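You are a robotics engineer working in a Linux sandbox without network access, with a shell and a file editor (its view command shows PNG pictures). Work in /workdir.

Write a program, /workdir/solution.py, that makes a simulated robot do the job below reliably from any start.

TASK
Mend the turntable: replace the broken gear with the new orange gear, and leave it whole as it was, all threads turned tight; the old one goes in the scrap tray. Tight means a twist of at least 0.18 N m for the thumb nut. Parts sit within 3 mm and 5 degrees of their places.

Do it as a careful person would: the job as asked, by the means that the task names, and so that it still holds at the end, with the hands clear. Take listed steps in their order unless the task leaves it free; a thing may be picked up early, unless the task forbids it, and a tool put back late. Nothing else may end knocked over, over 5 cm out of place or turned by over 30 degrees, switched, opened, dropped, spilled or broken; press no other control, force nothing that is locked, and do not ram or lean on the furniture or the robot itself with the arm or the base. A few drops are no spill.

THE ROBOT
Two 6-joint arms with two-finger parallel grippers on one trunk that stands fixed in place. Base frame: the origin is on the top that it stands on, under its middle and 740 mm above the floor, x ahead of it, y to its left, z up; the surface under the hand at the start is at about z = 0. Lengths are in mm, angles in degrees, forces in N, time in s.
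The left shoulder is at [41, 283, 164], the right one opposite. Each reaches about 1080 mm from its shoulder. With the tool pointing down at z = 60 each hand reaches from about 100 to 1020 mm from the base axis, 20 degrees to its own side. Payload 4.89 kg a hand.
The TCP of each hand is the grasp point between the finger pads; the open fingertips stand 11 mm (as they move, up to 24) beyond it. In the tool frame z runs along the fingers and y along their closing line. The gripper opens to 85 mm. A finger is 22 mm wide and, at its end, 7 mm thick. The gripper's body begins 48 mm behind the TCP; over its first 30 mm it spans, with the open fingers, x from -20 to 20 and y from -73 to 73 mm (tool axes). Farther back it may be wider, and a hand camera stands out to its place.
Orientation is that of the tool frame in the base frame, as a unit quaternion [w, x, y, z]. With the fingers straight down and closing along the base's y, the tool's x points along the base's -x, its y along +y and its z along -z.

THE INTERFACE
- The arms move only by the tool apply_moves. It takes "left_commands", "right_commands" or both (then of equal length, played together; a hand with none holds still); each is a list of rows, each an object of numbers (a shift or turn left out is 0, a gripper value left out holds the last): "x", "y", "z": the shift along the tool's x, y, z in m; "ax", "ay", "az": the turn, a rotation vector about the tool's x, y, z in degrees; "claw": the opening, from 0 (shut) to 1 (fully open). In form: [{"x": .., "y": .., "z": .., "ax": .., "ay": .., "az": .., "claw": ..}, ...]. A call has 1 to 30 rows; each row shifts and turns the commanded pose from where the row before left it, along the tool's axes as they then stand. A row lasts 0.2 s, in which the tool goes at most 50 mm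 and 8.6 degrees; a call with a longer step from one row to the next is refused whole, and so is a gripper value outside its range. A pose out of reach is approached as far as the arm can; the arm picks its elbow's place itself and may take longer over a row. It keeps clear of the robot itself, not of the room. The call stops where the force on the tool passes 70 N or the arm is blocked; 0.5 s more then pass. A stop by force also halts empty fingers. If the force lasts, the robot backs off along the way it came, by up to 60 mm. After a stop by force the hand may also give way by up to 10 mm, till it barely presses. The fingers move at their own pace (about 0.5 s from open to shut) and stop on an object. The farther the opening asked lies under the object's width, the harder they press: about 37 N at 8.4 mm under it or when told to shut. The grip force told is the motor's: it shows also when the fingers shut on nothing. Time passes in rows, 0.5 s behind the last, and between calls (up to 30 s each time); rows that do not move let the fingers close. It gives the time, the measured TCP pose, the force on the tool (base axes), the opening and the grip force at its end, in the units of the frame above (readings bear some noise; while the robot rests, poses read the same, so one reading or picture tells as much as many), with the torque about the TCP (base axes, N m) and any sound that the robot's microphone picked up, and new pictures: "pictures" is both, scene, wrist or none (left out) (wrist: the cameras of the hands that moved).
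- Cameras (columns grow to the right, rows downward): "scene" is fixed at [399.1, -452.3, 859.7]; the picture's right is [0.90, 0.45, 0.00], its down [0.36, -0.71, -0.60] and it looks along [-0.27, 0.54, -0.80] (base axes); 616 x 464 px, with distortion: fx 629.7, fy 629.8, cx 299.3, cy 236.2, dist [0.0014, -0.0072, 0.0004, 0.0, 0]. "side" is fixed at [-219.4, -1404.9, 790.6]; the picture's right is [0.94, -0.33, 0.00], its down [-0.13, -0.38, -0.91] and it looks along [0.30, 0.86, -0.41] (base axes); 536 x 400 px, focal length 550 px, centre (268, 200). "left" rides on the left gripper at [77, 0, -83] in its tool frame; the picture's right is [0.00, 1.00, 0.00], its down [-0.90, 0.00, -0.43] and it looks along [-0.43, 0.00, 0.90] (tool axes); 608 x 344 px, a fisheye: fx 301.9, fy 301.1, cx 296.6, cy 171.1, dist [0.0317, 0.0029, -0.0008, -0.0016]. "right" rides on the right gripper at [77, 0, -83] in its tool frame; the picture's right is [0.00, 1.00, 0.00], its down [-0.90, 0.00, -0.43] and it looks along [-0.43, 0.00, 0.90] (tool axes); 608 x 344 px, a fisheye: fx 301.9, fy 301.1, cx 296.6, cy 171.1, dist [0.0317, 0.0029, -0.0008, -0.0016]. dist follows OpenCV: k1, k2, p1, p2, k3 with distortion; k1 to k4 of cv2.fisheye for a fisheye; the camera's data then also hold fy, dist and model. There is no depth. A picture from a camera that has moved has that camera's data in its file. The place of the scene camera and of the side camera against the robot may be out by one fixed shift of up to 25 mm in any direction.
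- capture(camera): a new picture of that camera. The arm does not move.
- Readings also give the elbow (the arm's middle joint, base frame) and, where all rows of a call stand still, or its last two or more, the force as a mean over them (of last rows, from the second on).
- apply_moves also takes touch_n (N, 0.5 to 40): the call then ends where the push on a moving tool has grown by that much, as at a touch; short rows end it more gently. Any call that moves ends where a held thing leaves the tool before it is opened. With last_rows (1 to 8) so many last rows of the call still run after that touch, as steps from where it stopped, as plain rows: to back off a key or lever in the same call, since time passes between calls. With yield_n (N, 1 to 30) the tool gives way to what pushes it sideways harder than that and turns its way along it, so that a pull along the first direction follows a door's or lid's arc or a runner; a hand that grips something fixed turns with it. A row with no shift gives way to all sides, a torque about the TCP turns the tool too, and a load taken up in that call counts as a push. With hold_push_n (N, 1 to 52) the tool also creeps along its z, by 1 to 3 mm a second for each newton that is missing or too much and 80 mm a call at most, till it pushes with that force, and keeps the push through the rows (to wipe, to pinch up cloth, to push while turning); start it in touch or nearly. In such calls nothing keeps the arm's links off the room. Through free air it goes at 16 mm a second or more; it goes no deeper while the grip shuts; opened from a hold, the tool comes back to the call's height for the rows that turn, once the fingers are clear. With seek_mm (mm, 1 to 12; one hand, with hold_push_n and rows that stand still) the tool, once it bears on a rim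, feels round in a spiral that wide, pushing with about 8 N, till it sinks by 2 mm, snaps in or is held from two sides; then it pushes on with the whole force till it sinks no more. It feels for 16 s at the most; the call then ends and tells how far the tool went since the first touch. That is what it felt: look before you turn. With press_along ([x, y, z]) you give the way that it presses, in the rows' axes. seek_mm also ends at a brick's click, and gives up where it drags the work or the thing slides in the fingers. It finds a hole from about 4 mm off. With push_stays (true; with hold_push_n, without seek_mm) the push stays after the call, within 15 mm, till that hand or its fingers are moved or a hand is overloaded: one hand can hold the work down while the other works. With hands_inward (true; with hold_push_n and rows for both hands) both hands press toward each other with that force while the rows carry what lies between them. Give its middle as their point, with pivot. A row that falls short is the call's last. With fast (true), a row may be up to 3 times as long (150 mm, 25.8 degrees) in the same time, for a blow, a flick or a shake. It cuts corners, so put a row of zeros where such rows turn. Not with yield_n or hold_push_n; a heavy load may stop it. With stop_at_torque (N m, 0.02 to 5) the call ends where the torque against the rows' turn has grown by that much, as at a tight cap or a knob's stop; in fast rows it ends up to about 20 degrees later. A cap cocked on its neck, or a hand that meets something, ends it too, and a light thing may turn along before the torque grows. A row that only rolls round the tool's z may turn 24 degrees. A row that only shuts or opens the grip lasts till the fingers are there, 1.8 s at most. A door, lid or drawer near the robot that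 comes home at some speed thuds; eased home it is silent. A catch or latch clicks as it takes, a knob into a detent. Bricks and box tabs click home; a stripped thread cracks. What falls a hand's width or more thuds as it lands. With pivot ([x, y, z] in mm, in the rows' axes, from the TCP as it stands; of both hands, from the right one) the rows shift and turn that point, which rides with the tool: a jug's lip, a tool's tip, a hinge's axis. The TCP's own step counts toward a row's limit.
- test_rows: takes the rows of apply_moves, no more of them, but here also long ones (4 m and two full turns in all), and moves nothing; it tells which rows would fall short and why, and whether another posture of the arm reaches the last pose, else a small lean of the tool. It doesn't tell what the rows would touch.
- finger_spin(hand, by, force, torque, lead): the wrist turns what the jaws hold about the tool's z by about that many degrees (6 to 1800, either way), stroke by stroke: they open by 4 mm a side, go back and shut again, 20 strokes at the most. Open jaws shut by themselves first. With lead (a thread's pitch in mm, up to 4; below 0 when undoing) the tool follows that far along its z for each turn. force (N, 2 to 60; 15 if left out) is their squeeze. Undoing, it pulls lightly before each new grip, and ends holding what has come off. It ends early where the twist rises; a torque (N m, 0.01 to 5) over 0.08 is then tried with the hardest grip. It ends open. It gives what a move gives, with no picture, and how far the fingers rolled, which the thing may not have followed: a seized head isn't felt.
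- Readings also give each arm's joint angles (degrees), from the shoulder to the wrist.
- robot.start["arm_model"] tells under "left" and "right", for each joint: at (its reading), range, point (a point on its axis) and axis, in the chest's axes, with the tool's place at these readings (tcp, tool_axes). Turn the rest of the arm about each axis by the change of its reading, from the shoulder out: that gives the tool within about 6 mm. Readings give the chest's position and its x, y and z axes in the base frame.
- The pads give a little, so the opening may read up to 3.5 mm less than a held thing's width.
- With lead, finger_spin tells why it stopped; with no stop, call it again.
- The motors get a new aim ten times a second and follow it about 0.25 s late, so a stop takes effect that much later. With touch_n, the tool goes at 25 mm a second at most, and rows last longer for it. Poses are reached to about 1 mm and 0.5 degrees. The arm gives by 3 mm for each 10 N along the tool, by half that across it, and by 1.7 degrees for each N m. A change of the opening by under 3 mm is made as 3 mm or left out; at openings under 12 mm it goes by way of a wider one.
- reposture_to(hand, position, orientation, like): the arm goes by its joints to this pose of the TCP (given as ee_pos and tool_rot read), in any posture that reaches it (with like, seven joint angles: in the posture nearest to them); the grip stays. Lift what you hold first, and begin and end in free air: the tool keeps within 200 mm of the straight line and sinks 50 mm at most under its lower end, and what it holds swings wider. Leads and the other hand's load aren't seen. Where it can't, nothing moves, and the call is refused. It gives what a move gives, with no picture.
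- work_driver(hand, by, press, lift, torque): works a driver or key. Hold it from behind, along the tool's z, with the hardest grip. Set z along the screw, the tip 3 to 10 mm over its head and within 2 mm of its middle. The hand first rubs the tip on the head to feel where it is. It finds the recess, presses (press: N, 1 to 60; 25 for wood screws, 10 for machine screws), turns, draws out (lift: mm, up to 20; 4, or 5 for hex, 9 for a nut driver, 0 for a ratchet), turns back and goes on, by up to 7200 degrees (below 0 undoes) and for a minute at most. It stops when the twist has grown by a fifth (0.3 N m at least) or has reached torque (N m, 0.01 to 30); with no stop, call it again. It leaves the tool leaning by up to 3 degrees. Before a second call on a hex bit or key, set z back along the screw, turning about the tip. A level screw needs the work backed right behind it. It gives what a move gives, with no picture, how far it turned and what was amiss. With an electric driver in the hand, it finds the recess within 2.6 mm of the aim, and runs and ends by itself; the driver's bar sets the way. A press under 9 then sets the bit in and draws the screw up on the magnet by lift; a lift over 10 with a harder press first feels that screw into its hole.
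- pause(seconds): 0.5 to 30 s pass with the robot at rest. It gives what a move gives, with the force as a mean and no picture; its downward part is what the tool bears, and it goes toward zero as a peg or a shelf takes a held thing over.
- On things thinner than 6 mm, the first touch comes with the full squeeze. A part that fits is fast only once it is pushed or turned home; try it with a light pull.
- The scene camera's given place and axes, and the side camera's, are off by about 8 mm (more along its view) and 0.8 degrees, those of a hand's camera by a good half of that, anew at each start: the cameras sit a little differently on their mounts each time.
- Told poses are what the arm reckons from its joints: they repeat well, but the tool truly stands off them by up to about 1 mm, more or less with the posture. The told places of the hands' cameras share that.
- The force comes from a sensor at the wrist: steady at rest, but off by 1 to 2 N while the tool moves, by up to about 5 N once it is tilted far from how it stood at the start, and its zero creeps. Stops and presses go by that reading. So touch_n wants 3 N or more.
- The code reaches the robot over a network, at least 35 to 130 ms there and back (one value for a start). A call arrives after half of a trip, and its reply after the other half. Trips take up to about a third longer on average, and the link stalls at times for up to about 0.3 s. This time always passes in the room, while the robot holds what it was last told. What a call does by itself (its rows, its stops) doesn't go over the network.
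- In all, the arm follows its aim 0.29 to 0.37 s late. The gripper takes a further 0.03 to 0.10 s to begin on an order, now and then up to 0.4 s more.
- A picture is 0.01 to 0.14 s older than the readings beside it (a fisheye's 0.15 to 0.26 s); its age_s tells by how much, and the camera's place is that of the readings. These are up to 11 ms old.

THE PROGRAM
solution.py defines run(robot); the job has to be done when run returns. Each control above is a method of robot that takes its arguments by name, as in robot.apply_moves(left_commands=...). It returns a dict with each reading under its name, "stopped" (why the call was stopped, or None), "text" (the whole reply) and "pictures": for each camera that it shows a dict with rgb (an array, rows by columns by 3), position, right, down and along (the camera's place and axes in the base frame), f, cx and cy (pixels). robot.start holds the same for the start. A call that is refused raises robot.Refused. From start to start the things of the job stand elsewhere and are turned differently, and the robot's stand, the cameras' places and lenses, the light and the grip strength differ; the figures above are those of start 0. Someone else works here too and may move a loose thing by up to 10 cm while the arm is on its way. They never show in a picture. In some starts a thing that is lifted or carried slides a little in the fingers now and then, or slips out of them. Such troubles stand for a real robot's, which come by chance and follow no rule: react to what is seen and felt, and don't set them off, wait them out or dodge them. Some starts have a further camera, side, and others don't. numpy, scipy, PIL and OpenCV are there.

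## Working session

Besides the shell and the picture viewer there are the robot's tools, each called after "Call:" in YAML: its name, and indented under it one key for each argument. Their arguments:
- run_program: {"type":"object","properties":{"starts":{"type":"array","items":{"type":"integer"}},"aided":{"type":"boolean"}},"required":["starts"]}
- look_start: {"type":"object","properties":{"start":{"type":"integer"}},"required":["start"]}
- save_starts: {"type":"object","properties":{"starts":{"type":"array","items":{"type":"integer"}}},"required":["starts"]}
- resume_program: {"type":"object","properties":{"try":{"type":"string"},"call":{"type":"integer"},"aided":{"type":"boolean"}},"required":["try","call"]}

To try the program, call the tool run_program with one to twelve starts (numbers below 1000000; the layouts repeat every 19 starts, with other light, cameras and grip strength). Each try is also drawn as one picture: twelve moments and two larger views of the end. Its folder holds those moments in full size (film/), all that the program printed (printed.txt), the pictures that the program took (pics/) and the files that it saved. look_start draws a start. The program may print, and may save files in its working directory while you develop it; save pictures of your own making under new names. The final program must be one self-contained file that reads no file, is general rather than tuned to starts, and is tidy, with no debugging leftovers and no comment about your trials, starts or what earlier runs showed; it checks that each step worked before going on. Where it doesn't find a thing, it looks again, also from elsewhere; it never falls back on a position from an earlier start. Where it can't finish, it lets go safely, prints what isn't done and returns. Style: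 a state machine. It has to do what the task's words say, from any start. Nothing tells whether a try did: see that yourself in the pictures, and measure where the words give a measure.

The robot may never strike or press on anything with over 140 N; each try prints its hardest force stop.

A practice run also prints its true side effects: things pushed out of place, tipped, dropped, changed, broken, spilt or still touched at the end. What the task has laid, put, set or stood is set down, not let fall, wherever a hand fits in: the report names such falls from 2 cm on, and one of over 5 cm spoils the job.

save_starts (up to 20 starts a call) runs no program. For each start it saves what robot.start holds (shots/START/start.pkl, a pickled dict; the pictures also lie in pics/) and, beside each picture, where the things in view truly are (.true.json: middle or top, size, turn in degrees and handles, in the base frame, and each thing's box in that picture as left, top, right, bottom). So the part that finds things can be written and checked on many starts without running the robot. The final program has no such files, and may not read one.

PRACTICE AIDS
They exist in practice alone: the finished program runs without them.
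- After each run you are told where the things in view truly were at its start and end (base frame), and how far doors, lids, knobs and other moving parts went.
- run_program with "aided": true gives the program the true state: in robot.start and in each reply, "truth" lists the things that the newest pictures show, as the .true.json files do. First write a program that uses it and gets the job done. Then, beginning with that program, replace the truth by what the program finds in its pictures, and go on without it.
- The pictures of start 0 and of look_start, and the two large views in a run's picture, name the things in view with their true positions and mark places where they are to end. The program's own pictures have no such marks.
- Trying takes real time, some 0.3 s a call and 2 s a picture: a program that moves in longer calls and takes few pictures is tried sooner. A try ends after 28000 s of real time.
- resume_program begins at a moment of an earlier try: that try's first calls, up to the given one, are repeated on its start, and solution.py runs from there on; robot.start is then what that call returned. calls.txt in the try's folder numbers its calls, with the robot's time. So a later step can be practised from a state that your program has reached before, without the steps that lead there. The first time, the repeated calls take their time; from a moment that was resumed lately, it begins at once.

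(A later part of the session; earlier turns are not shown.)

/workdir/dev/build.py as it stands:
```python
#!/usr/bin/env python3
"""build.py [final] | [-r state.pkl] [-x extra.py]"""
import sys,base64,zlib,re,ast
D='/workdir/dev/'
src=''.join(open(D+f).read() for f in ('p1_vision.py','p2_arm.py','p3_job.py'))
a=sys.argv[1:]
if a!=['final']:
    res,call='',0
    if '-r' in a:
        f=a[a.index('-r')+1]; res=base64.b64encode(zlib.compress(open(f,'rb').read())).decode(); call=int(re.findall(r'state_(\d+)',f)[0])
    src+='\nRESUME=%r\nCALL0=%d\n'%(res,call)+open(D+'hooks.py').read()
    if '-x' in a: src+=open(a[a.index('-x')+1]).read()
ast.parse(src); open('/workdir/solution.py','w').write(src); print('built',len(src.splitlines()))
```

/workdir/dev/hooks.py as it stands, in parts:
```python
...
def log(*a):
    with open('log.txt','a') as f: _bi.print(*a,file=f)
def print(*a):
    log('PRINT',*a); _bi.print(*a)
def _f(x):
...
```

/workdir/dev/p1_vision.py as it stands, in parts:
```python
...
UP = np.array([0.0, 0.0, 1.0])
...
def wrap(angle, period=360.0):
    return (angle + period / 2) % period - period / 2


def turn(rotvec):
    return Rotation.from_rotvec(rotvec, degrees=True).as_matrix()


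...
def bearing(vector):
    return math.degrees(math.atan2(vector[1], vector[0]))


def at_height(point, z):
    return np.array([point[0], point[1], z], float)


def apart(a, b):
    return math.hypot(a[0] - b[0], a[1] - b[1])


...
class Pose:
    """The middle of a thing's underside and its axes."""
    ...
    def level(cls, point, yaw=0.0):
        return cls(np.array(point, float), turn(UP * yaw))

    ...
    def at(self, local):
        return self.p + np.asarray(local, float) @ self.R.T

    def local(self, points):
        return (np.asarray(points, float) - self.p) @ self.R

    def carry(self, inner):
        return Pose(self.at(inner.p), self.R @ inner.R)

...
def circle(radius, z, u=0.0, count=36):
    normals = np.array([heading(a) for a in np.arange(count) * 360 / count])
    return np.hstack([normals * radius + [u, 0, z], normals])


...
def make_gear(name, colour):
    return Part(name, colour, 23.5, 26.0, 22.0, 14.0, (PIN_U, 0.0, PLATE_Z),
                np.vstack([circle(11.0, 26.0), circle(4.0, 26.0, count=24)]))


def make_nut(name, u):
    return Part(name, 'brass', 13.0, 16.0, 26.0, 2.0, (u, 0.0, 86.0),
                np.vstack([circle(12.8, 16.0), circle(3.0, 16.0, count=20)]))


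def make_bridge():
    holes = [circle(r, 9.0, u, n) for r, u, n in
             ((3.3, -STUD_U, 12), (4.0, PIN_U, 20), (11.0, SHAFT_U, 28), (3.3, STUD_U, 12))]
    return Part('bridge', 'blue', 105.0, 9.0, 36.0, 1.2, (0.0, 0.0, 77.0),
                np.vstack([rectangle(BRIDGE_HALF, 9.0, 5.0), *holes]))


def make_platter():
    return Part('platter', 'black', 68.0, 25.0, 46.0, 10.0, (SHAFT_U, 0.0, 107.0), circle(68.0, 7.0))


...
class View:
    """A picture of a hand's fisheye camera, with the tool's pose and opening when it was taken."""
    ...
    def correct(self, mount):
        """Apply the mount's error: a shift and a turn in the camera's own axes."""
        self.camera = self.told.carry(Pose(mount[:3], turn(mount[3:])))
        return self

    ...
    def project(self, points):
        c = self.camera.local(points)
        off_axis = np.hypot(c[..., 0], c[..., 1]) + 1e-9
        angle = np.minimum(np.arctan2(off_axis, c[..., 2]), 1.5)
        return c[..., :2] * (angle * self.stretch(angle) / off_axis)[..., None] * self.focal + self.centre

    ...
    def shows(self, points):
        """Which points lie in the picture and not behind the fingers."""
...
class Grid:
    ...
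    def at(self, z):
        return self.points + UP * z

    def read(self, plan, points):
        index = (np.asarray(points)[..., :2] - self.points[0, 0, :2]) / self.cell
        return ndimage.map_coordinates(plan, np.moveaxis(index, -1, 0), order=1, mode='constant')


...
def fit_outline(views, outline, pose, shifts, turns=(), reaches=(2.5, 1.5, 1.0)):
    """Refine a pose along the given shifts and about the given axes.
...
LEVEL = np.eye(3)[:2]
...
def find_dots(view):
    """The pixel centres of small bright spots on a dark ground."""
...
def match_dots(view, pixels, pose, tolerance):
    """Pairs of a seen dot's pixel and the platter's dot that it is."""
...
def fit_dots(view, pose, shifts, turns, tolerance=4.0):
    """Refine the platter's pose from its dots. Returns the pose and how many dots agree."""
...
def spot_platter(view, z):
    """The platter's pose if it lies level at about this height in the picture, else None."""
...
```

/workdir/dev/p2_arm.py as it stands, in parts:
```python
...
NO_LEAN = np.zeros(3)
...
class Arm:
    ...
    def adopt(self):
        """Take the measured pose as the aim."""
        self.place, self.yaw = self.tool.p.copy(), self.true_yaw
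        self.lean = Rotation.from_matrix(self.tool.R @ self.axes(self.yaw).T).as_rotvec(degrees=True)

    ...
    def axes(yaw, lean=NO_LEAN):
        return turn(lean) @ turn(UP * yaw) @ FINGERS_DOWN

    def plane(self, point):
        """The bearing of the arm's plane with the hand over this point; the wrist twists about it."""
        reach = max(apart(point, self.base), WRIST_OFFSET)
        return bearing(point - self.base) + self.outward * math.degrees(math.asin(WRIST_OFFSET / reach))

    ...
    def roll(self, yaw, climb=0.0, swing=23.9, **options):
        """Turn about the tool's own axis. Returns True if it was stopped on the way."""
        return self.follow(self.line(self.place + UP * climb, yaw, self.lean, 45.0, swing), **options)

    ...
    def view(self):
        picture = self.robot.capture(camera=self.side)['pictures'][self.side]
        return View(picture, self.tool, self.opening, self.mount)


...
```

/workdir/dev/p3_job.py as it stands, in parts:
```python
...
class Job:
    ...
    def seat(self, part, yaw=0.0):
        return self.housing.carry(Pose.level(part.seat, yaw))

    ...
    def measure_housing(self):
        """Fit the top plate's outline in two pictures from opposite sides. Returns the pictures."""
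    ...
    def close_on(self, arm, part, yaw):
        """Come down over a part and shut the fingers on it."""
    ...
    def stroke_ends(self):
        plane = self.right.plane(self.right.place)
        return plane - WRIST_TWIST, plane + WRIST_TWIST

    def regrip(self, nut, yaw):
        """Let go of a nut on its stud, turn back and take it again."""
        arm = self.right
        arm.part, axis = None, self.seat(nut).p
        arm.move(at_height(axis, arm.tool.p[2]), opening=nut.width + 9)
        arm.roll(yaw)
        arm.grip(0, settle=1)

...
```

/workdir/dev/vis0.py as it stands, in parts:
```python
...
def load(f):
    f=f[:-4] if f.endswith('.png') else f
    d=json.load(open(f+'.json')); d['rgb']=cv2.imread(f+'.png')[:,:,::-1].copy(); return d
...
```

```bash
cd /workdir/runs && for s in 0 3 10; do echo == $s; grep -A12 'STOP the torque' 007_start$s/log.txt | grep -E '^  #' | awk '{printf "%s:%s(w%s) ", $8, $14, $16} /STOP/{printf "<STOP> "} END{print ""}'; done; grep -h -E 'seek_mm|hold_push' 007_start*/log.txt | cut -c1-330; sed -n 1,12p 007_start0/calls.txt | cut -c1-200
```

```text
== 0
y-18.2:-0.06(w24.4) <STOP> y-17.9:-0.03(w24.4) y-21.9:0.07(w24.0) y-25.7:0.1(w24.0) y-29.5:0.06(w24.0) y-33.6:0.19(w24.0) y-37.3:0.24(w24.0) y-41.2:0.24(w24.0) y-45.0:0.31(w24.0) y-46.2:0.03(w40.0) y-46.2:-0.02(w40.0) y-46.1:-0.01(w40.0) y-0.0:-0.01(w85.2) y-48.2:-0.09(w26.0) <STOP> y-47.8:-0.04(w26.0) y-51.4:0.06(w26.0) y-55.4:0.14(w26.0) y-59.5:0.14(w26.0) y-63.6:0.11(w25.6) y-67.6:0.08(w25.2) y-71.4:-0.04(w24.8) y-75.6:0.0(w24.4) y-79.6:0.21(w24.0) y-83.1:0.12(w24.0) y-87.2:0.34(w24.0) y-87.7:0.01(w40.4) 
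== 3
y-14.1:0.06(w24.9) <STOP> y-13.9:0.08(w24.9) y-17.8:0.17(w24.9) y-21.6:0.23(w24.9) y-25.4:0.31(w24.9) y-29.1:0.36(w24.9) y-29.9:0.0(w39.5) y-29.9:-0.01(w39.5) y-29.9:-0.01(w39.5) y0.6:-0.01(w85.1) y-179.3:0.0(w85.1) y-25.8:-0.06(w24.1) <STOP> y-25.2:-0.02(w24.1) y-29.0:0.06(w24.1) y-32.8:0.12(w24.1) y-36.8:0.13(w24.1) y-40.9:0.19(w24.1) y-44.8:0.23(w24.1) y-48.7:0.31(w24.1) y-48.7:0.0(w40.3) y-49.1:0.0(w40.3) y-49.1:-0.01(w40.3) y1.1:0.0(w85.1) y-178.6:0.0(w85.1) 
== 10
y27.5:-0.03(w24.1) <STOP> y27.5:0.01(w24.1) y24.0:0.06(w24.1) y19.9:0.07(w24.1) y16.0:0.09(w24.1) y11.9:0.11(w24.1) y7.9:0.15(w24.1) y4.0:0.17(w24.1) y0.2:0.28(w24.1) y-3.8:0.3(w24.1) y-7.6:0.36(w24.1) y-8.1:0.03(w40.0) y-8.1:0.02(w40.0) y-3.3:-0.06(w24.1) <STOP> y-3.0:0.0(w24.1) y-6.8:0.09(w24.1) y-11.1:0.17(w24.1) y-14.9:0.17(w24.1) y-18.6:0.24(w24.1) y-22.7:0.42(w24.1) y-23.2:0.03(w40.0) y-23.2:0.02(w40.0) y-23.2:0.03(w40.0) y-0.3:0.03(w85.1) y-180.1:0.03(w85.1) 
  #359 707.1 r n3 221.5 -92.6 117.3 y-155.0 f -1.2 -1.5 5.8 mz 0.01 w 24.0 g36 {'hold_push_n': 9, 'seek_mm': 3} {'the right tool went since the first touch': [-0.1, 0.0, 0.0]} STOP it sank and bears again, or is held from two sides; the commanded pose is now the measured one
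  #435 881.4 r n3 220.6 34.6 139.3 y82.1 f -0.3 -1.5 4.9 mz 0.03 w 46.0 g36 {'hold_push_n': 9, 'seek_mm': 3} {'the right tool went since the first touch': [-0.6, 0.3, -8.2]} STOP it sank and bears again, or is held from two sides; the commanded pose is now the measured one
  #261 525.2 r n3 217.7 147.6 100.8 y90.0 f -0.5 0.7 5.5 mz 0.85 w 36.1 g34 {'hold_push_n': 9, 'seek_mm': 3} {'the right tool went since the first touch': [-0.6, -1.6, -0.9]} 
  #367 743.8 r n3 219.0 56.0 116.6 y-142.3 f -0.6 0.6 5.8 mz -0.07 w 25.5 g33 {'hold_push_n': 9, 'seek_mm': 3} {'the right tool went since the first touch': [-0.6, -0.6, -0.7]} STOP it sank and bears again, or is held from two sides; the commanded pose is now the measured one
1 1.6 s apply_moves
2 2.9 s apply_moves
3 9.6 s apply_moves
4 12.6 s apply_moves
5 12.6 s capture
6 15.4 s apply_moves
7 17.8 s apply_moves
8 17.8 s capture
9 20.6 s apply_moves
10 22.1 s apply_moves
11 22.1 s capture
12 24.3 s apply_moves
```

```bash
cd /workdir/dev && cat > x1.py <<'EOF'

def EXTRA(job):
    arm, nut = job.right, job.near_nut
    sp = arm.robot
    def truth():
        arm.view()
        log('   T', [(t['name'][:6], t['centre'], t['yaw']) for t in sp.truth if t['name'] in ('thumb nut', 'turntable housing')])
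    job.measure_housing()
    nut.pose = job.seat(nut)
    job.close_on(arm, nut, arm.plane(nut.pose.p) - 100)
    arm.part = None
    r = sp.apply_moves(right_commands=[{}]*6); log({k: v for k, v in r.items() if k not in ('truth', 'pictures')})
    truth()
    for i in range(10):
        arm.roll(arm.yaw - 3, swing=3, settle=3)
        if i % 2: truth()
        if arm.twist > 0.3: break
    truth()
    for i in range(22):
        arm.roll(arm.yaw + 3, swing=3, settle=3)
        if i % 2: truth()
    truth()
    first, last = job.stroke_ends()
    for y in (1, 2, 3):
        job.regrip(nut, first)
        t = sp.t
        for k in range(4):
            arm.roll(first + (last - first) * (k + 1) / 4, yield_n=y)
            log('   tilt', _f(Rotation.from_matrix(arm.tool.R @ arm.axes(arm.true_yaw).T).as_rotvec(degrees=True)))
            arm.adopt()
        truth()
        arm.lean = NO_LEAN
    job.regrip(nut, first)
    arm.roll(last, yield_n=2)
    log('   tilt', _f(Rotation.from_matrix(arm.tool.R @ arm.axes(arm.true_yaw).T).as_rotvec(degrees=True)))
    truth()
EOF
python3 build.py -r ../runs/007_start0/state_053.pkl -x x1.py
```

```text
built 1409
```

Call:
resume_program:
  try: "007_start0"
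  call: 53
  aided: true

```text
start 0: the program ran to its end; ended at 208 s after 90 calls; force stops 0; side effects: tt nut2 is still touched; picture: runs/008_start0/film.png
truly, at the start (base frame, mm): teal gear middle [220.0, 40.0, 85.0], turned -90.0 degrees; orange gear middle [257.0, 164.0, 13.0], turned -169.0 degrees; blue bridge middle [220.0, 0.0, 82.0], turned -90.0 degrees; dotted platter middle [220.0, 40.0, 120.0], turned -90.0 degrees; thumb nut middle [220.0, 90.0, 94.0], turned -90.0 degrees; thumb nut middle [220.0, -90.0, 94.0], turned -90.0 degrees; broken gear middle [220.0, -7.0, 63.0], turned -90.0 degrees; scrap tray top [150.0, -212.0, 4.0], turned -98.0 degrees; leaflet middle [525.0, -102.0, 133.0], turned -77.0 degrees; filament spool middle [570.0, 560.0, 32.0], turned -90.0 degrees; stepper motor middle [600.0, -580.0, 31.0], turned -75.0 degrees; scrap tray middle [150.0, -212.0, 11.0], turned -98.0 degrees; turntable housing middle [220.0, 0.0, 49.0], turned -90.0 degrees
truly, at the end (base frame, mm): teal gear middle [220.0, 39.0, 85.0], turned -90.0 degrees; orange gear middle [257.0, 164.0, 13.0], turned -169.0 degrees; blue bridge middle [220.0, -1.0, 82.0], turned -90.0 degrees; dotted platter middle [349.0, -255.0, 13.0], turned -90.0 degrees; thumb nut middle [220.0, 89.0, 94.0], turned -90.0 degrees; thumb nut middle [221.0, -91.0, 98.0], turned 158.0 degrees; broken gear middle [220.0, -8.0, 63.0], turned -90.0 degrees; turntable housing middle [220.0, -1.0, 49.0], turned -90.0 degrees; scrap tray middle [150.0, -212.0, 11.0], turned -98.0 degrees; leaflet middle [525.0, -102.0, 133.0], turned -77.0 degrees
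```

```bash
cd /workdir/runs && cut -c1-900 008_start0/log.txt; cut -c1-180 007_start3/log.txt | sed -n '/STATE fit the bridge/,/STATE start the far/p' | grep -v '^  truth \[' | sed -n 8,34p
```

```text
  #54 96.7 r n4 180.6 -1.5 172.0 y-180.0 f 0.1 0.5 0.2 mz 0.0 w 85.2 g0   
  #56 102.7 r n26 259.8 -1.8 171.9 y-0.1 f -0.1 -0.1 -0.2 mz 0.0 w 85.2 g0   
  fit_outline [V55 V57] arr P(220.2,-1.9,0.0 y90.0 t0.0) arr (0.00,0.00,1.00) => [P(220.2,-1.9,0.0 y90.0 t0.0) 0.83]
  #58 105.2 r n8 219.9 -91.3 171.7 y-57.4 f 0.3 0.3 -0.2 mz 0.01 w 46.4 g0   
  #59 106.1 r n1 220.4 -91.8 137.8 y-57.2 f -0.1 0.1 -0.6 mz 0.0 w 46.4 g0   
  #60 107.4 r n3 220.3 -91.8 137.7 y-57.2 f -0.1 0.1 -0.7 mz 0.0 w 46.4 g0   
  #61 109.2 r n1 220.0 -91.9 112.1 y-57.2 f 0.4 0.2 -0.8 mz 0.01 w 46.4 g0 {'touch_n': 6}  
  #62 110.7 r n3 220.1 -91.9 112.2 y-57.4 f 0.3 0.1 -0.1 mz -0.02 w 25.2 g37   
  #63 112.5 r n6 220.1 -91.9 112.2 y-57.4 f 0.3 0.1 0.1 mz -0.03 w 25.2 g36   
{'stopped': None, 'text': "time: 112.5\nleft_ee_pos: [-196.9, 726.1, 419.8]\nleft_tool_rot: [-0.001, 0.965, -0.264, -0.001]\nleft_ft_force: [0.5, 0.2, 0.2]\nleft_mean force: [0.29, 0.1, 0.31]\nleft_moment: [0.03, 0.07, 0.0]\nleft_grip_width: 85.2\nleft_grasp_force: 0.0\nleft_joint angles: [-149.6, -14.5, 0.0, 91.8, 77.4, 89.9, -0.2]\nleft_elbow: [155.0, 372.1, 575.9]\nright_ee_pos: [220.1, -91.9, 112.2]\nright_tool_rot: [-0.001, 0.48, 0.877, 0.0]\nright_ft_force: [1.2, 1.0, -0.7]\nright_mean force: [0.3, 0.13, 0.14]\nright_moment: [-0.12, 0.14, -0.03]\nright_grip_width: 25.2\nright_grasp_force: 36.5\nright_joint angles: [42.4, -10.8, 0.0, 136.3, 125.4, 89.9, 99.8]\nright_elbow: [-4.0, -468.9, 580.9]\nright joints allow a turn about the tool's z of: [70.0, -270.0]\nchest position: [0.2, 0.1, 164.1]\nchest axes: [[1.0, 0.0, 0.0], [0.0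, 1.0, 0.0], [0.0, 0.0, 1.0]]", 'time': 112.5, 'left_ee_
   T [('thumb ', [220.0, 90.0, 94.0], -90.0), ('thumb ', [220.0, -90.0, 94.0], -90.0), ('turnta', [220.0, 0.0, 49.0], -90.0)]
  #65 114.1 r n4 220.0 -92.0 112.2 y-60.7 f -0.3 -0.3 -0.6 mz -0.01 w 24.8 g37   
  #66 115.6 r n4 220.0 -92.0 112.2 y-63.3 f -0.2 -0.4 -0.1 mz 0.06 w 24.4 g37   
   T [('thumb ', [220.0, 90.0, 94.0], -90.0), ('thumb ', [220.0, -90.0, 94.0], -88.0), ('turnta', [220.0, 0.0, 49.0], -90.0)]
  #68 117.2 r n4 219.9 -92.1 112.2 y-66.6 f -0.3 -0.4 0.3 mz 0.06 w 24.4 g37   
  #69 118.7 r n4 219.8 -92.1 112.2 y-69.4 f 0.0 -0.2 0.6 mz 0.06 w 24.0 g37   
   T [('thumb ', [220.0, 90.0, 94.0], -90.0), ('thumb ', [220.0, -90.0, 94.0], -94.0), ('turnta', [220.0, 0.0, 49.0], -90.0)]
  #71 120.3 r n4 219.7 -92.2 112.2 y-72.4 f 0.5 0.1 0.4 mz 0.09 w 24.0 g37   
  #72 121.8 r n4 219.6 -92.2 112.2 y-75.3 f -3.0 -1.4 0.6 mz 0.1 w 24.0 g37   
   T [('thumb ', [220.0, 90.0, 94.0], -90.0), ('thumb ', [220.0, -90.0, 94.0], -99.0), ('turnta', [220.0, 0.0, 49.0], -90.0)]
  #74 123.4 r n4 219.6 -92.2 112.2 y-78.2 f -3.2 -2.0 1.2 mz 0.15 w 24.0 g36   
  #75 124.9 r n4 219.5 -92.2 112.2 y-81.1 f -3.4 -1.7 1.0 mz 0.16 w 24.0 g37   
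   T [('thumb ', [220.0, 90.0, 94.0], -90.0), ('thumb ', [220.0, -90.0, 94.0], -104.0), ('turnta', [220.0, 0.0, 49.0], -90.0)]
  #77 126.5 r n4 219.6 -92.1 111.9 y-84.1 f -2.9 -1.7 1.0 mz 0.27 w 24.0 g37   
  #78 128.0 r n4 219.5 -92.1 111.9 y-87.0 f -2.2 -1.8 1.2 mz 0.3 w 24.0 g37   
   T [('thumb ', [220.0, 90.0, 94.0], -90.0), ('thumb ', [220.0, -90.0, 94.0], -109.0), ('turnta', [220.0, 0.0, 49.0], -90.0)]
   T [('thumb ', [220.0, 90.0, 94.0], -90.0), ('thumb ', [220.0, -90.0, 94.0], -109.0), ('turnta', [220.0, 0.0, 49.0], -90.0)]
  #81 129.6 r n4 219.6 -92.0 111.9 y-84.9 f -3.0 -1.1 0.8 mz -0.12 w 24.0 g37   
  #82 131.1 r n4 219.7 -91.9 111.9 y-81.9 f -3.2 -1.0 0.7 mz -0.13 w 24.0 g37   
   T [('thumb ', [220.0, 90.0, 94.0], -90.0), ('thumb ', [220.0, -90.0, 94.0], -105.0), ('turnta', [220.0, 0.0, 49.0], -90.0)]
  #84 132.7 r n4 219.8 -91.9 111.9 y-78.7 f -4.0 -1.3 0.5 mz -0.04 w 24.0 g36   
  #85 134.2 r n4 219.9 -91.9 111.9 y-75.8 f -2.9 -0.8 0.9 mz -0.06 w 24.0 g36   
   T [('thumb ', [220.0, 90.0, 94.0], -90.0), ('thumb ', [220.0, -90.0, 94.0], -99.0), ('turnta', [220.0, 0.0, 49.0], -90.0)]
  #87 135.8 r n4 219.9 -91.8 111.9 y-72.8 f -0.5 0.8 0.6 mz 0.0 w 24.0 g37   
  #88 137.3 r n4 220.0 -91.8 111.9 y-69.8 f 0.0 0.2 0.4 mz -0.03 w 24.0 g36   
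   T [('thumb ', [220.0, 90.0, 94.0], -90.0), ('thumb ', [220.0, -90.0, 94.0], -93.0), ('turnta', [220.0, 0.0, 49.0], -90.0)]
  #90 138.9 r n4 220.1 -91.8 111.9 y-66.6 f 0.5 0.3 -0.0 mz -0.01 w 24.0 g37   
  #91 140.4 r n4 220.1 -91.9 112.2 y-63.5 f 0.6 0.3 0.0 mz -0.01 w 24.0 g38   
   T [('thumb ', [220.0, 90.0, 94.0], -90.0), ('thumb ', [220.0, -90.0, 94.0], -86.0), ('turnta', [220.0, 0.0, 49.0], -90.0)]
  #93 141.9 r n4 220.1 -91.9 112.2 y-60.8 f 0.4 0.3 0.0 mz -0.02 w 24.0 g37   
  #94 143.4 r n4 220.2 -91.9 112.2 y-57.7 f 0.8 0.7 -0.1 mz -0.01 w 24.0 g37   
   T [('thumb ', [220.0, 90.0, 94.0], -90.0), ('thumb ', [220.0, -90.0, 94.0], -81.0), ('turnta', [220.0, 0.0, 49.0], -90.0)]
  #96 145.0 r n4 220.3 -91.8 112.2 y-54.4 f 0.5 0.3 -0.4 mz -0.01 w 24.0 g37   
  #97 146.5 r n4 220.4 -91.8 112.2 y-51.6 f 0.4 1.0 -0.9 mz 0.0 w 24.0 g37   
   T [('thumb ', [220.0, 90.0, 94.0], -90.0), ('thumb ', [220.0, -90.0, 94.0], -74.0), ('turnta', [220.0, 0.0, 49.0], -90.0)]
  #99 148.1 r n4 220.4 -91.7 112.2 y-48.7 f 0.6 0.9 -0.6 mz -0.01 w 24.0 g36   
  #100 149.6 r n4 220.5 -91.6 112.2 y-45.4 f 0.3 0.2 -0.4 mz -0.01 w 24.0 g37   
   T [('thumb ', [220.0, 90.0, 94.0], -90.0), ('thumb ', [220.0, -90.0, 94.0], -68.0), ('turnta', [220.0, 0.0, 49.0], -90.0)]
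  #102 151.2 r n4 220.6 -91.6 112.2 y-42.6 f 0.2 0.3 -0.2 mz -0.01 w 24.0 g37   
  #103 152.7 r n4 220.6 -91.5 112.2 y-39.8 f 0.7 0.7 -0.1 mz 0.0 w 24.0 g37   
   T [('thumb ', [220.0, 90.0, 94.0], -90.0), ('thumb ', [220.0, -90.0, 94.0], -63.0), ('turnta', [220.0, 0.0, 49.0], -90.0)]
  #105 154.3 r n4 220.6 -91.5 112.2 y-36.6 f 3.7 2.4 0.1 mz -0.02 w 24.0 g36   
  #106 155.8 r n4 220.6 -91.3 112.0 y-33.6 f 3.5 2.1 0.2 mz -0.03 w 24.0 g37   
   T [('thumb ', [220.0, 90.0, 94.0], -90.0), ('thumb ', [220.0, -90.0, 94.0], -56.0), ('turnta', [220.0, 0.0, 49.0], -90.0)]
  #108 157.4 r n4 220.6 -91.2 112.0 y-30.6 f 3.6 2.3 -0.2 mz -0.03 w 24.0 g37   
  #109 158.9 r n4 220.6 -91.1 112.1 y-27.5 f 4.0 2.4 -0.4 mz -0.04 w 24.0 g36   
   T [('thumb ', [220.0, 90.0, 94.0], -90.0), ('thumb ', [220.0, -90.0, 94.0], -50.0), ('turnta', [220.0, 0.0, 49.0], -90.0)]
  #111 160.4 r n4 220.7 -91.0 112.1 y-24.6 f 3.5 3.0 0.1 mz -0.02 w 24.0 g37   
  #112 161.9 r n4 220.7 -91.0 112.1 y-21.6 f 3.6 3.5 -0.1 mz -0.03 w 24.0 g37   
   T [('thumb ', [220.0, 90.0, 94.0], -90.0), ('thumb ', [220.0, -90.0, 94.0], -44.0), ('turnta', [220.0, 0.0, 49.0], -90.0)]
   T [('thumb ', [220.0, 90.0, 94.0], -90.0), ('thumb ', [220.0, -90.0, 94.0], -44.0), ('turnta', [220.0, 0.0, 49.0], -90.0)]
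  #115 163.6 r n1 219.8 -91.6 112.0 y-21.4 f 0.8 0.5 0.3 mz 0.01 w 35.2 g0   
  #116 165.3 r n5 219.9 -91.6 111.8 y-120.7 f 0.5 -0.3 0.0 mz 0.02 w 35.2 g0   
  #117 166.6 r n2 219.3 -91.3 112.0 y-120.7 f -1.6 1.6 0.1 mz 0.02 w 24.0 g37   
  #118 168.2 r n4 220.1 -91.1 112.2 y-38.5 f 5.4 -1.8 -0.5 mz -0.03 w 24.0 g37 {'yield_n': 1}  
   tilt (-0.07,0.15,-0.00)
  #119 169.7 r n4 220.0 -90.2 112.7 y42.2 f -0.7 0.9 0.2 mz -0.02 w 24.0 g36 {'yield_n': 1}  
   tilt (-0.26,0.02,-0.00)
  #120 171.2 r n4 219.4 -90.1 112.6 y-235.5 f -1.4 -0.3 0.1 mz -0.04 w 24.0 g37 {'yield_n': 1}  
   tilt (-0.20,0.11,0.00)
  #121 172.8 r n4 219.0 -90.7 113.0 y-154.3 f -0.6 -1.7 2.6 mz -0.02 w 24.0 g36 {'yield_n': 1}  
   tilt (-0.22,-0.05,-0.00)
   T [('thumb ', [220.0, 90.0, 94.0], -90.0), ('thumb ', [220.0, -90.0, 95.0], -86.0), ('turnta', [220.0, 0.0, 49.0], -90.0)]
  #123 173.7 r n1 220.2 -91.3 112.9 y-154.3 f 0.0 0.1 -0.5 mz 0.01 w 35.2 g0   
  #124 177.3 r n14 220.2 -91.5 112.5 y-120.5 f 0.2 -0.1 -0.5 mz 0.0 w 35.2 g0   
  #125 178.6 r n2 219.5 -91.2 112.6 y-120.5 f -1.9 1.5 0.3 mz 0.02 w 25.2 g37   
  #126 180.2 r n4 219.8 -91.0 112.8 y-39.0 f 0.6 0.3 0.3 mz -0.01 w 25.2 g38 {'yield_n': 2}  
   tilt (-0.36,0.37,-0.00)
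  #127 181.8 r n4 219.9 -90.7 112.9 y42.8 f -1.9 3.6 -0.9 mz -0.01 w 25.2 g37 {'yield_n': 2}  
   tilt (-0.08,0.21,0.00)
  #128 183.4 r n4 219.5 -90.7 112.7 y-236.1 f 0.0 -0.1 -0.2 mz -0.01 w 24.0 g37 {'yield_n': 2}  
   tilt (-0.25,0.26,0.00)
  #129 184.9 r n4 219.4 -91.0 112.9 y-154.5 f 0.0 -0.5 0.0 mz -0.03 w 24.0 g36 {'yield_n': 2}  
   tilt (-0.25,0.06,-0.00)
   T [('thumb ', [220.0, 89.0, 94.0], -90.0), ('thumb ', [220.0, -91.0, 96.0], -131.0), ('turnta', [220.0, -1.0, 49.0], -90.0)]
  #131 186.6 r n1 220.7 -91.6 112.4 y-154.5 f -0.1 0.4 -0.3 mz -0.01 w 35.2 g0   
  #132 190.1 r n14 220.6 -91.8 112.2 y-120.3 f -0.1 0.3 -0.2 mz 0.01 w 35.2 g0   
  #133 191.4 r n2 219.8 -91.2 112.4 y-120.3 f -2.3 1.7 0.5 mz 0.02 w 25.2 g37   
  #134 192.9 r n4 219.8 -91.2 112.5 y-38.9 f -0.3 -0.3 -0.5 mz -0.02 w 25.2 g37 {'yield_n': 3}  
   tilt (-0.07,0.15,-0.00)
  #135 194.5 r n4 219.8 -91.1 112.7 y42.8 f 0.3 -0.6 -0.1 mz -0.03 w 25.2 g37 {'yield_n': 3}  
   tilt (-0.30,0.13,-0.00)
  #136 196.0 r n4 219.8 -91.2 112.9 y-236.2 f 0.4 0.4 -0.8 mz -0.03 w 25.2 g37 {'yield_n': 3}  
   tilt (0.01,0.26,-0.00)
  #137 197.6 r n4 219.8 -91.1 113.1 y-154.2 f -0.1 -0.4 2.4 mz -0.02 w 25.2 g36 {'yield_n': 3}  
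   tilt (-0.16,0.20,-0.00)
   T [('thumb ', [220.0, 89.0, 94.0], -90.0), ('thumb ', [220.0, -91.0, 97.0], -167.0), ('turnta', [220.0, -1.0, 49.0], -90.0)]
  #139 198.8 r n1 219.9 -92.3 112.5 y-154.1 f -0.4 0.0 -0.5 mz 0.0 w 34.8 g0   
  #140 202.3 r n14 220.4 -91.9 111.8 y-120.7 f 0.2 -0.2 -0.8 mz 0.0 w 34.8 g0   
  #141 203.6 r n2 219.8 -91.6 112.1 y-120.7 f -2.0 1.2 0.1 mz 0.01 w 26.0 g37   
  #142 207.6 r n14 219.6 -91.4 113.1 y-154.5 f -0.5 0.3 -0.3 mz -0.05 w 26.0 g37 {'yield_n': 2}  
   tilt (-0.14,0.09,-0.00)
   T [('thumb ', [220.0, 89.0, 94.0], -90.0), ('thumb ', [221.0, -91.0, 98.0], 158.0), ('turnta', [220.0, -1.0, 49.0], -90.0)]
  grip_yaw right bridge => [89.62 70.56]
  #245 482.9 r n12 382.2 -280.1 159.6 y89.7 f -0.2 0.8 -0.6 mz 0.0 w 56.3 g0   
  #246 484.2 r n3 382.8 -280.1 44.1 y89.5 f -1.1 0.2 -0.8 mz 0.0 w 56.3 g0   
  #247 485.6 r n3 382.9 -280.1 44.1 y89.5 f -0.9 0.4 -0.5 mz 0.0 w 56.3 g0   
  #248 487.1 r n4 382.9 -280.1 43.9 y89.5 f 0.0 1.0 0.2 mz 0.0 w 56.3 g0   
  #249 488.6 r n4 382.7 -279.9 44.6 y89.5 f 0.2 1.1 -0.4 mz -0.01 w 56.3 g0   
  #250 490.2 r n4 382.9 -279.9 44.4 y89.5 f 0.1 0.4 -0.3 mz 0.0 w 56.3 g0   
  #251 491.7 r n1 383.1 -280.1 24.4 y89.5 f 0.1 1.2 -0.1 mz 0.0 w 56.3 g0 {'touch_n': 6}  
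  #252 493.3 r n3 383.2 -280.1 24.7 y89.5 f -0.5 0.9 0.4 mz -0.06 w 36.1 g34   
  #253 494.4 r n2 383.5 -279.9 54.4 y89.5 f -0.3 0.7 -1.2 mz -0.01 w 36.1 g34   
  tool_pose right P(217.3,149.5,77.0 y90.0 t0.0) => [(217.21,149.46,101.70) 89.89 (0.00,0.00,0.00)]
  #254 496.1 r n3 383.4 -280.0 154.5 y89.5 f -0.1 1.1 -1.2 mz -0.01 w 36.1 g34   
  #255 499.1 r n11 216.4 149.4 154.5 y-270.0 f -0.2 0.5 -1.2 mz 0.0 w 36.1 g33   
  #256 500.7 r n4 217.1 149.8 149.0 y-270.0 f -0.3 0.7 -1.3 mz -0.01 w 36.1 g34   
  truth blue bridge [217.0, 150.0, 129.0] -90.0 0
  fit_outline [V257] arr P(217.2,149.8,124.3 y90.1 t0.3) arr (0.00,0.00,1.00) => [P(216.3,150.5,124.3 y90.0 t0.3) 0.77]
  tool_pose right P(217.3,149.5,77.0 y90.0 t0.0) => [(218.12,148.77,101.70) 89.99 (0.00,0.00,0.00)]
  #258 502.2 r n3 218.4 148.5 149.7 y-270.0 f -0.5 0.9 -1.4 mz 0.0 w 36.1 g33   
  #259 503.7 r n4 218.4 148.6 149.9 y-270.0 f -0.9 1.0 -1.2 mz 0.0 w 36.1 g34   
  #260 505.9 r n14 218.4 149.0 131.2 y90.0 f -0.4 0.5 -1.1 mz 0.0 w 36.1 g34 {'touch_n': 6}  STOP the force on the tool 
  #261 525.2 r n3 217.7 147.6 100.8 y90.0 f -0.5 0.7 5.5 mz 0.85 w 36.1 g34 {'hold_push_n': 9, 'seek_mm': 3} {'the right tool went since the first touch': [-0.6, -1.6, -0.9]} 
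  #262 526.8 r n1 217.7 147.5 100.8 y-269.8 f 0.0 1.0 -0.2 mz 0.0 w 50.4 g0   
  #263 527.7 r n1 216.5 146.4 117.5 y88.5 f 0.2 0.1 -0.4 mz -0.01 w 50.4 g0   
  #264 528.9 r n2 217.0 146.9 169.4 y88.5 f -1.0 0.9 -0.6 mz 0.0 w 50.4 g0   
  #265 532.7 r n15 256.7 149.0 171.5 y-0.8 f -0.6 0.5 -0.5 mz -0.01 w 85.1 g0   
  #267 538.9 r n26 176.6 149.8 171.2 y-180.5 f -0.2 0.4 -0.1 mz 0.0 w 85.1 g0   
  fit_outline [V266 V268] arr P(216.3,147.5,0.0 y91.0 t0.0) arr (0.00,0.00,1.00) => [P(216.8,147.4,0.0 y91.0 t0.0) 0.74]
```

```bash
cd /workdir/dev && cat tv.py t2.py mont.py; grep -h seen_height ../runs/007_start*/log.txt; ls ../runs/007_start0/pics | head -8; cat ../runs/007_start0/pics/$(ls ../runs/007_start0/pics | grep json | sed -n 6p)
```

```text
import json,glob,sys,time
exec(open('/workdir/dev/p1_vision.py').read())
def loadview(f,mount=np.zeros(6),w=85.):
    f=f[:-4] if f.endswith('.png') else f
    d=json.load(open(f+'.json')); d['rgb']=cv2.imread(f+'.png')[:,:,::-1].copy()
    Rc=np.column_stack([d['right'],d['down'],d['along']]); a=math.asin(0.4309)
    Ct=np.array([[0,-math.cos(a),-math.sin(a)],[1,0,0],[0,-math.sin(a),math.cos(a)]])
    Rt=Rc@Ct.T; tool=Pose(np.array(d['position'])-Rt@[76.5,0,-83.8],Rt)
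    return View(d,tool,w,np.array(mount))
def overlay(v,items=(),scale=2):
    im=cv2.resize(v.rgb[:,:,::-1].clip(0,255).astype(np.uint8),None,fx=scale,fy=scale,interpolation=cv2.INTER_CUBIC)
    for outline,pose in items:
        P=pose.at(outline[:,:3])
        for q,s in zip(v.project(P),v.shows(P)): cv2.circle(im,tuple(int(x) for x in (q+.5)*scale),1,(0,0,255) if s else (255,0,255),-1)
    return im
from tv import *
exec(open('p2_arm.py').read())
for run in ('10','12','13'):
    fs=sorted(glob.glob(f'../runs/006_start{run}/pics/*right.png'))
    vs=[loadview(f) for f in fs[1:9]]; mount,pl=calibrate(vs,107)
    for v in vs[:2]:
        t=time.time(); print(run,[np.round(p.p[:2]) for p in spot_tray(v,v.tool.p[:2],520)],[np.round(p.p[:2]) for p in spot_part(v,make_gear('new gear','orange'),v.tool.p[:2],520)],round(time.time()-t,1))
    for f in fs[9:]:
        v=loadview(f,mount)
        for part in (make_gear('new gear','orange'),make_nut('nut',0),make_bridge()):
            for p in spot_part(v,part,v.tool.p[:2],110 if part.name!='bridge' else 200):
                if apart(p.p,v.tool.p)<90 and v.tool.p[2]>60:
                    q,s=refine_part(v,part,p); print('   ',f[-13:-10],part.name,p.p[:2].round(1),q.p[:2].round(1),round(q.yaw,1),round(s,2),np.round(tooth_phase(v,q.p+UP*9,14,(19,22),'orange'),2) if part.colour=='orange' else '')
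import sys,cv2,numpy as np,glob
def mont(files,out,cols=2,scale=1.5,crop=None):
    ims=[]
    for f in files:
        im=cv2.imread(f)
        if crop: im=im[crop[1]:crop[3],crop[0]:crop[2]]
        im=cv2.resize(im,None,fx=scale,fy=scale,interpolation=cv2.INTER_CUBIC)
        cv2.putText(im,f.split('/')[-1][:-4],(4,14),0,0.5,(0,255,255),1)
        ims.append(im)
    h=max(i.shape[0] for i in ims);w=max(i.shape[1] for i in ims)
    ims=[cv2.copyMakeBorder(i,0,h-i.shape[0],0,w-i.shape[1],0) for i in ims]
    while len(ims)%cols: ims.append(np.zeros_like(ims[0]))
    cv2.imwrite(out,np.vstack([np.hstack(ims[i:i+cols]) for i in range(0,len(ims),cols)]))
if __name__=='__main__':
    import argparse
    p=argparse.ArgumentParser();p.add_argument('files',nargs='+');p.add_argument('-c',type=int,default=2);p.add_argument('-s',type=float,default=1.5);p.add_argument('-o',default='/workdir/pics/v.png');p.add_argument('--crop',type=int,nargs=4)
    a=p.parse_args();mont(a.files,a.o,a.c,a.s,a.crop)
  seen_height [V231 V233] new gear => -0.80
  seen_height [V259 V261] bridge => -0.97
  seen_height [V289 V291] far nut => 4.75
  seen_height [V330 V332] far nut => -0.78
  seen_height [V365 V367] near nut => 4.33
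  seen_height [V409 V411] near nut => -0.24
  seen_height [V234 V236] new gear => 0.41
  seen_height [V260 V262] bridge => -0.21
  seen_height [V293 V295] far nut => 5.37
  seen_height [V339 V341] far nut => -0.05
  seen_height [V372 V374] near nut => 5.32
  seen_height [V414 V416] near nut => -0.11
  seen_height [V239 V241] new gear => 0.57
  seen_height [V266 V268] bridge => -0.02
  seen_height [V297 V299] far nut => 4.94
  seen_height [V338 V340] far nut => 0.16
  seen_height [V373 V375] near nut => 5.04
  seen_height [V413 V415] near nut => -0.13
000_left.json
000_left.png
000_right.json
000_right.png
000_scene.json
000_scene.png
000_side.json
000_side.png
{"position": [207.3, 113.8, 274.7], "right": [0.9844, 0.1761, -0.0025], "down": [0.1601, -0.8885, 0.4301], "along": [0.0735, -0.4237, -0.9028], "f": 301.9, "cx": 296.6, "cy": 171.1, "fy": 301.1, "dist": [0.0317, 0.0029, -0.0008, -0.0016], "model": "fisheye", "age_s": 0.256}
```

```bash
cd /workdir/dev && cat > rv.py <<'EOF'
import json,glob,sys,time,pickle,os,re
exec(open('/workdir/dev/p1_vision.py').read()+open('/workdir/dev/p2_arm.py').read()+open('/workdir/dev/p3_job.py').read())
from mont import mont
def records(run):
    out=[]
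    with open(f'/workdir/runs/{run}/views.pkl','rb') as f:
        while True:
            try: out.append(pickle.load(f))
            except EOFError: return out
def runviews(run,only=None):
    recs=records(run); vs={}
    files=[(f,json.load(open(f))) for f in sorted(glob.glob(f'/workdir/runs/{run}/pics/*.json')) if ('right' in f or 'left' in f) and 'true' not in f]
    k=0
    for r in recs:
        n,side,told,p,R,w,mount,held,truth=r[:9]
        while k<len(files) and not np.allclose(files[k][1]['position'],told,atol=0.06): k+=1
        if k==len(files): break
        f,d=files[k]; k+=1
        if only and n not in only: continue
        d=dict(d); d['rgb']=cv2.imread(f[:-5]+'.png')[:,:,::-1].copy()
        v=View(d,Pose(p,R),w,mount); v.n,v.truth,v.held,v.file,v.mount=n,truth,held,f[:-5]+'.png',mount
        vs[n]=v
    return vs
def overlay(v,items=(),scale=2):
    im=cv2.resize(v.rgb[:,:,::-1].clip(0,255).astype(np.uint8),None,fx=scale,fy=scale,interpolation=cv2.INTER_CUBIC)
    for outline,pose in items:
        P=pose.at(outline[:,:3])
        for q,s in zip(v.project(P),v.shows(P)): cv2.circle(im,tuple(int(x) for x in (q+.5)*scale),1,(0,0,255) if s else (255,0,255),-1)
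    return im
def tr(v,name): return [t for t in v.truth if t['name']==name and 'centre' in t]
EOF
cat > c2.py <<'EOF'
from rv import *
np.set_printoptions(precision=2,suppress=True,linewidth=150)
for run in ('007_start0','007_start3','007_start10','007_start13'):
    vs=runviews(run); views=[v for n,v in vs.items() if n<=30 or v.n in(36,39)]
    z=107
    found=[(v,spot_platter(v,z)) for v in views]; found=[(v,p) for v,p in found if p is not None]
    yaw=found[-1][1].yaw
    pairs=[(v,*match_dots(v,find_dots(v),Pose.level(p.p,yaw+wrap(p.yaw-yaw,30)),4.0)) for v,p in found]
    print(run,[(v.n,len(s),int(v.tool.p[2])) for v,s,d in pairs], tr(views[1],'dotted platter')[0]['centre'])
    for name,use in (('first7',pairs[:7]),('all',pairs)):
      for mode in ('plain','tilt','J'):
        def misses(x):
            out=[]
            for v,seen,dots in use:
                pose=Pose.level(at_height(x,z),x[2]); v.correct(x[3:9])
                d=v.tool.p-at_height(x,z+20)
                if mode=='tilt':
                    Rw=turn([x[9],x[10],0]); v.camera=Pose(v.tool.p+Rw@(v.camera.p-v.tool.p),Rw@v.camera.R)
                if mode=='J':
                    Rw=turn([x[9],x[10],0]); v.camera=Pose(v.tool.p+Rw@(v.camera.p-v.tool.p)+x[11:20].reshape(3,3)@d/100,Rw@v.camera.R)
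                out.append((v.project(pose.at(dots))-seen).ravel())
            return np.concatenate(out+[x[9:]*0.5])
        x0=np.zeros({'plain':9,'tilt':11,'J':20}[mode]); x0[:3]=*found[-1][1].p[:2],yaw
        x=least_squares(misses,x0,loss='soft_l1',f_scale=0.3).x
        print('  ',name,mode,'rms %.3f'%np.sqrt(np.mean(misses(x)**2)),x[:3],x[3:9],x[9:])
EOF
python3 c2.py
```

```text
007_start0 [(5, 24, 380), (8, 24, 190), (11, 23, 175), (13, 23, 174), (15, 23, 175), (18, 24, 259), (21, 24, 175), (24, 24, 380), (26, 24, 380), (28, 20, 380), (36, 24, 180)] [220.0, 40.0, 120.0]
   first7 plain rms 0.265 [220.12  38.24  -0.05] [-4.22  2.67 -1.29  0.33  0.28  0.2 ] []
   first7 tilt rms 0.245 [220.03  38.46  -0.06] [-3.85  2.61 -1.28  0.31  0.16  0.18] [0.15 0.07]
   first7 J rms 0.222 [220.07  38.46  -0.06] [-3.74  2.68 -1.19  0.37  0.12  0.17] [ 0.07  0.07  0.21 -0.03  0.03  0.    0.23  0.21  0.16 -0.11  0.46]
   all plain rms 0.247 [220.12  38.2   -0.07] [-4.14  2.68 -1.29  0.33  0.25  0.22] []
   all tilt rms 0.239 [220.05  38.35  -0.07] [-3.86  2.55 -1.28  0.29  0.16  0.19] [0.11 0.06]
   all J rms 0.208 [220.08  38.31  -0.01] [-4.09  2.76 -1.36  0.36  0.24  0.15] [ 0.07  0.05  0.11 -0.18  0.06  0.01  0.21  0.05 -0.3   0.22  0.24]
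007_start3 [(5, 24, 380), (8, 24, 190), (11, 23, 175), (13, 22, 174), (15, 22, 175), (18, 24, 259), (21, 24, 174), (24, 24, 380), (26, 24, 379), (28, 17, 379), (36, 24, 179)] [220.0, 190.0, 120.0]
   first7 plain rms 0.265 [218.64 189.91   0.02] [ 5.23  4.94  5.42 -0.31  0.06 -0.01] []
   first7 tilt rms 0.262 [218.64 189.96   0.01] [ 5.32  4.96  5.44 -0.3   0.03 -0.01] [0.04 0.  ]
   first7 J rms 0.208 [218.67 189.78  -0.02] [ 5.22  5.15  5.31 -0.24  0.07  0.04] [ 0.   -0.06  0.35 -0.03 -0.11 -0.18  0.03 -0.22 -0.98 -0.03  0.13]
   all plain rms 0.231 [218.65 189.9   -0.02] [ 5.36  4.93  5.39 -0.31  0.02  0.02] []
   all tilt rms 0.229 [218.61 189.96  -0.02] [ 5.47  4.87  5.41 -0.33 -0.02  0.01] [0.04 0.03]
   all J rms 0.180 [218.7  189.89  -0.03] [ 5.29  5.14  5.16 -0.25  0.05  0.05] [ 0.01 -0.06  0.43  0.02 -0.05 -0.11  0.08 -0.05 -0.89 -0.08 -0.06]
007_start10 [(5, 24, 380), (8, 24, 189), (11, 23, 175), (13, 24, 175), (15, 22, 175), (18, 24, 259), (21, 24, 174), (24, 24, 379), (26, 24, 379), (28, 14, 379), (30, 20, 379), (36, 24, 180)] [320.0, 240.0, 120.0]
   first7 plain rms 0.269 [321.22 239.87  -0.04] [-0.16  3.55 -0.27 -0.24  0.29 -0.54] []
   first7 tilt rms 0.262 [321.36 239.88  -0.03] [-0.18  3.79 -0.25 -0.17  0.3  -0.55] [ 0.01 -0.1 ]
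   first7 J rms 0.225 [321.8  240.14  -0.04] [-0.35  4.18 -0.39 -0.03  0.37 -0.52] [ 0.09 -0.04  0.61 -0.08  0.84 -0.05  0.27  0.35  0.16  0.57  0.06]
   all plain rms 0.226 [321.21 239.88  -0.05] [-0.26  3.55 -0.28 -0.24  0.32 -0.52] []
   all tilt rms 0.219 [321.31 239.95  -0.04] [-0.15  3.77 -0.25 -0.17  0.29 -0.54] [ 0.05 -0.07]
   all J rms 0.209 [321.36 239.95   0.  ] [-0.24  3.89 -0.21 -0.11  0.31 -0.58] [ 0.05 -0.    0.16 -0.1   0.21 -0.01  0.17  0.01  0.01  0.07  0.32]
007_start13 [(5, 24, 380), (8, 24, 189), (11, 24, 174), (13, 23, 174), (15, 23, 175), (18, 24, 259), (21, 24, 175), (24, 24, 380), (26, 24, 379), (28, 20, 380), (30, 17, 379), (36, 24, 180)] [320.0, 140.0, 120.0]
   first7 plain rms 0.212 [320.6  140.77  -0.04] [-0.96 -1.01  6.98 -0.25 -0.15 -0.21] []
   first7 tilt rms 0.199 [320.57 140.93  -0.06] [-0.72 -0.99  6.98 -0.24 -0.23 -0.22] [0.11 0.04]
   first7 J rms 0.152 [320.75 140.89  -0.05] [-0.78 -0.71  6.78 -0.15 -0.19 -0.22] [ 0.08 -0.    0.34 -0.25  0.21 -0.16  0.2   0.11 -0.25  0.45 -0.01]
   all plain rms 0.187 [320.59 140.77  -0.03] [-0.95 -1.01  6.97 -0.24 -0.15 -0.23] []
   all tilt rms 0.182 [320.57 140.86  -0.03] [-0.78 -1.04  6.98 -0.25 -0.21 -0.25] [0.07 0.02]
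   all J rms 0.152 [320.6  140.88  -0.03] [-0.8  -0.91  6.98 -0.19 -0.2  -0.24] [ 0.04  0.02  0.16 -0.09  0.04  0.01  0.13  0.12 -0.17  0.22  0.28]
```

```bash
cd /workdir/dev && cat > c3.py <<'EOF'
from rv import *
np.set_printoptions(precision=2,suppress=True,linewidth=150)
ims=[]
for run in ('007_start0','007_start3','007_start10'):
    vs=runviews(run)
    for n,v in vs.items():
        if v.held:
            name=v.held[0]; part={'platter':make_platter(),'bridge':make_bridge(),'new gear':make_gear(name,'orange')}.get(name) or make_nut(name,0)
            pose=v.tool.carry(Pose(*v.held[1:]))
            if name=='platter': q,s=fit_dots(v,pose,LEVEL,UP); q3,s3=fit_dots(v,pose,np.eye(3),np.eye(3))
            else: q,s=fit_outline([v],part.outline,pose,LEVEL,UP if name=='bridge' else ()); q3,s3=fit_outline([v],part.outline,q,np.eye(3),UP if name=='bridge' else ())
            tn={'platter':'dotted platter','bridge':'blue bridge','new gear':'orange gear'}.get(name,'thumb nut')
            t=min(tr(v,tn),key=lambda t:apart(t['centre'],v.tool.p))
            print(run,n,name,'w',v.opening,'pred',v.held[1],'seen',v.tool.local(q.p),round(s,2),'3d',v.tool.local(q3.p),round(s3,2),'truth-seen',np.array(t['centre'])-q.p-[0,0,part.height/2],t['tilt'],'yaw %.0f'%(bearing(v.tool.R[:,1])-90))
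            if 'nut' in name: ims.append(overlay(v,[(part.outline,q)],3)[450:950,640:1140])
cv2.imwrite('../pics/v.png',np.vstack([np.hstack(ims[:3]),np.hstack(ims[3:6])]))
EOF
python3 c3.py
```

```text
007_start0 223 new gear w 22.0 pred [-0.1 -0.  38.2] seen [-0.94 -1.12 38.2 ] 0.94 3d [-0.18 -1.17 37.19] 0.9 truth-seen [-0.24  1.23  0.1 ] 0 yaw 81
007_start0 249 bridge w 36.0 pred [ 0.18 -0.   24.5 ] seen [ 0.69 -0.93 24.5 ] 0.85 3d [ 0.58 -0.92 24.58] 0.83 truth-seen [0.17 1.62 0.2 ] 0 yaw -270
007_start0 279 far nut w 25.6 pred [ 0.15 -0.   26.4 ] seen [-1.72  1.22 26.4 ] 0.88 3d [-2.52  1.14 27.45] 0.92 truth-seen [-0.05  1.36  0.2 ] 0 yaw -139
007_start0 353 near nut w 24.0 pred [-0.24  0.   25.8 ] seen [-1.44  1.74 25.79] 0.87 3d [-0.67  1.65 24.83] 0.85 truth-seen [0.28 2.31 0.5 ] 1 yaw -155
007_start0 429 platter w 46.0 pred [-0.01 -0.   31.7 ] seen [-0.14 -0.96 31.69] 17 3d [-0.34 -0.93 32.1 ] 17 truth-seen [-0.19  1.37 -0.21] 0 yaw 82
007_start3 229 new gear w 21.6 pred [ 0.12  0.   38.6 ] seen [-0.24  0.82 38.6 ] 0.92 3d [ 0.88  0.84 37.18] 0.84 truth-seen [ 0.74 -0.22  0.2 ] 0 yaw -269
007_start3 257 bridge w 36.1 pred [-0.03  0.   24.7 ] seen [-0.72  0.91 24.7 ] 0.77 3d [-0.38  0.93 24.32] 0.78 truth-seen [ 0.74 -0.46  0.2 ] 0 yaw -270
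007_start3 286 far nut w 24.1 pred [-0.64 -0.   26.5 ] seen [-1.55 -0.76 26.49] 0.88 3d [-2.11 -0.8  27.27] 0.82 truth-seen [1.38 0.46 0.2 ] 1 yaw -132
007_start3 361 near nut w 26.0 pred [-0.79  0.   25.8 ] seen [-0.96 -1.69 25.8 ] 0.92 3d [-1.16 -1.71 26.07] 0.94 truth-seen [ 1.65 -0.54 -0.  ] 1 yaw -141
007_start3 433 platter w 45.9 pred [-0.19 -0.   32.  ] seen [-0.25  0.96 32.  ] 17 3d [-0.27  0.97 31.99] 17 truth-seen [ 1.12 -0.08  0.  ] 0 yaw -268
007_start10 224 new gear w 21.6 pred [ 0.04 -0.   38.8 ] seen [ 0.21 -0.51 38.8 ] 0.96 3d [ 0.72 -0.5  38.1 ] 0.96 truth-seen [-1.39 -0.52 -0.  ] 0 yaw -259
007_start10 251 bridge w 36.1 pred [ 0.1 -0.  24.5] seen [-0.21 -0.91 24.5 ] 0.82 3d [-0.45 -0.91 24.75] 0.81 truth-seen [-1.21 -0.38  0.3 ] 0 yaw -270
007_start10 282 far nut w 26.0 pred [ 0.16  0.   26.3 ] seen [ 1.17  0.56 26.3 ] 0.89 3d [ 1.07  0.56 26.44] 0.91 truth-seen [-0.92 -0.13  0.6 ] 0 yaw -137
007_start10 361 near nut w 25.5 pred [ 0.15  0.   25.7 ] seen [ 1.59  0.17 25.7 ] 0.88 3d [ 1.45  0.13 25.89] 0.92 truth-seen [-1.29  0.04  0.7 ] 1 yaw -146
007_start10 433 platter w 45.9 pred [-0.52 -0.   31.9 ] seen [-0.56 -0.83 31.9 ] 18 3d [-0.57 -0.83 31.79] 18 truth-seen [-0.92 -0.39  0.3 ] 0 yaw -269
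```

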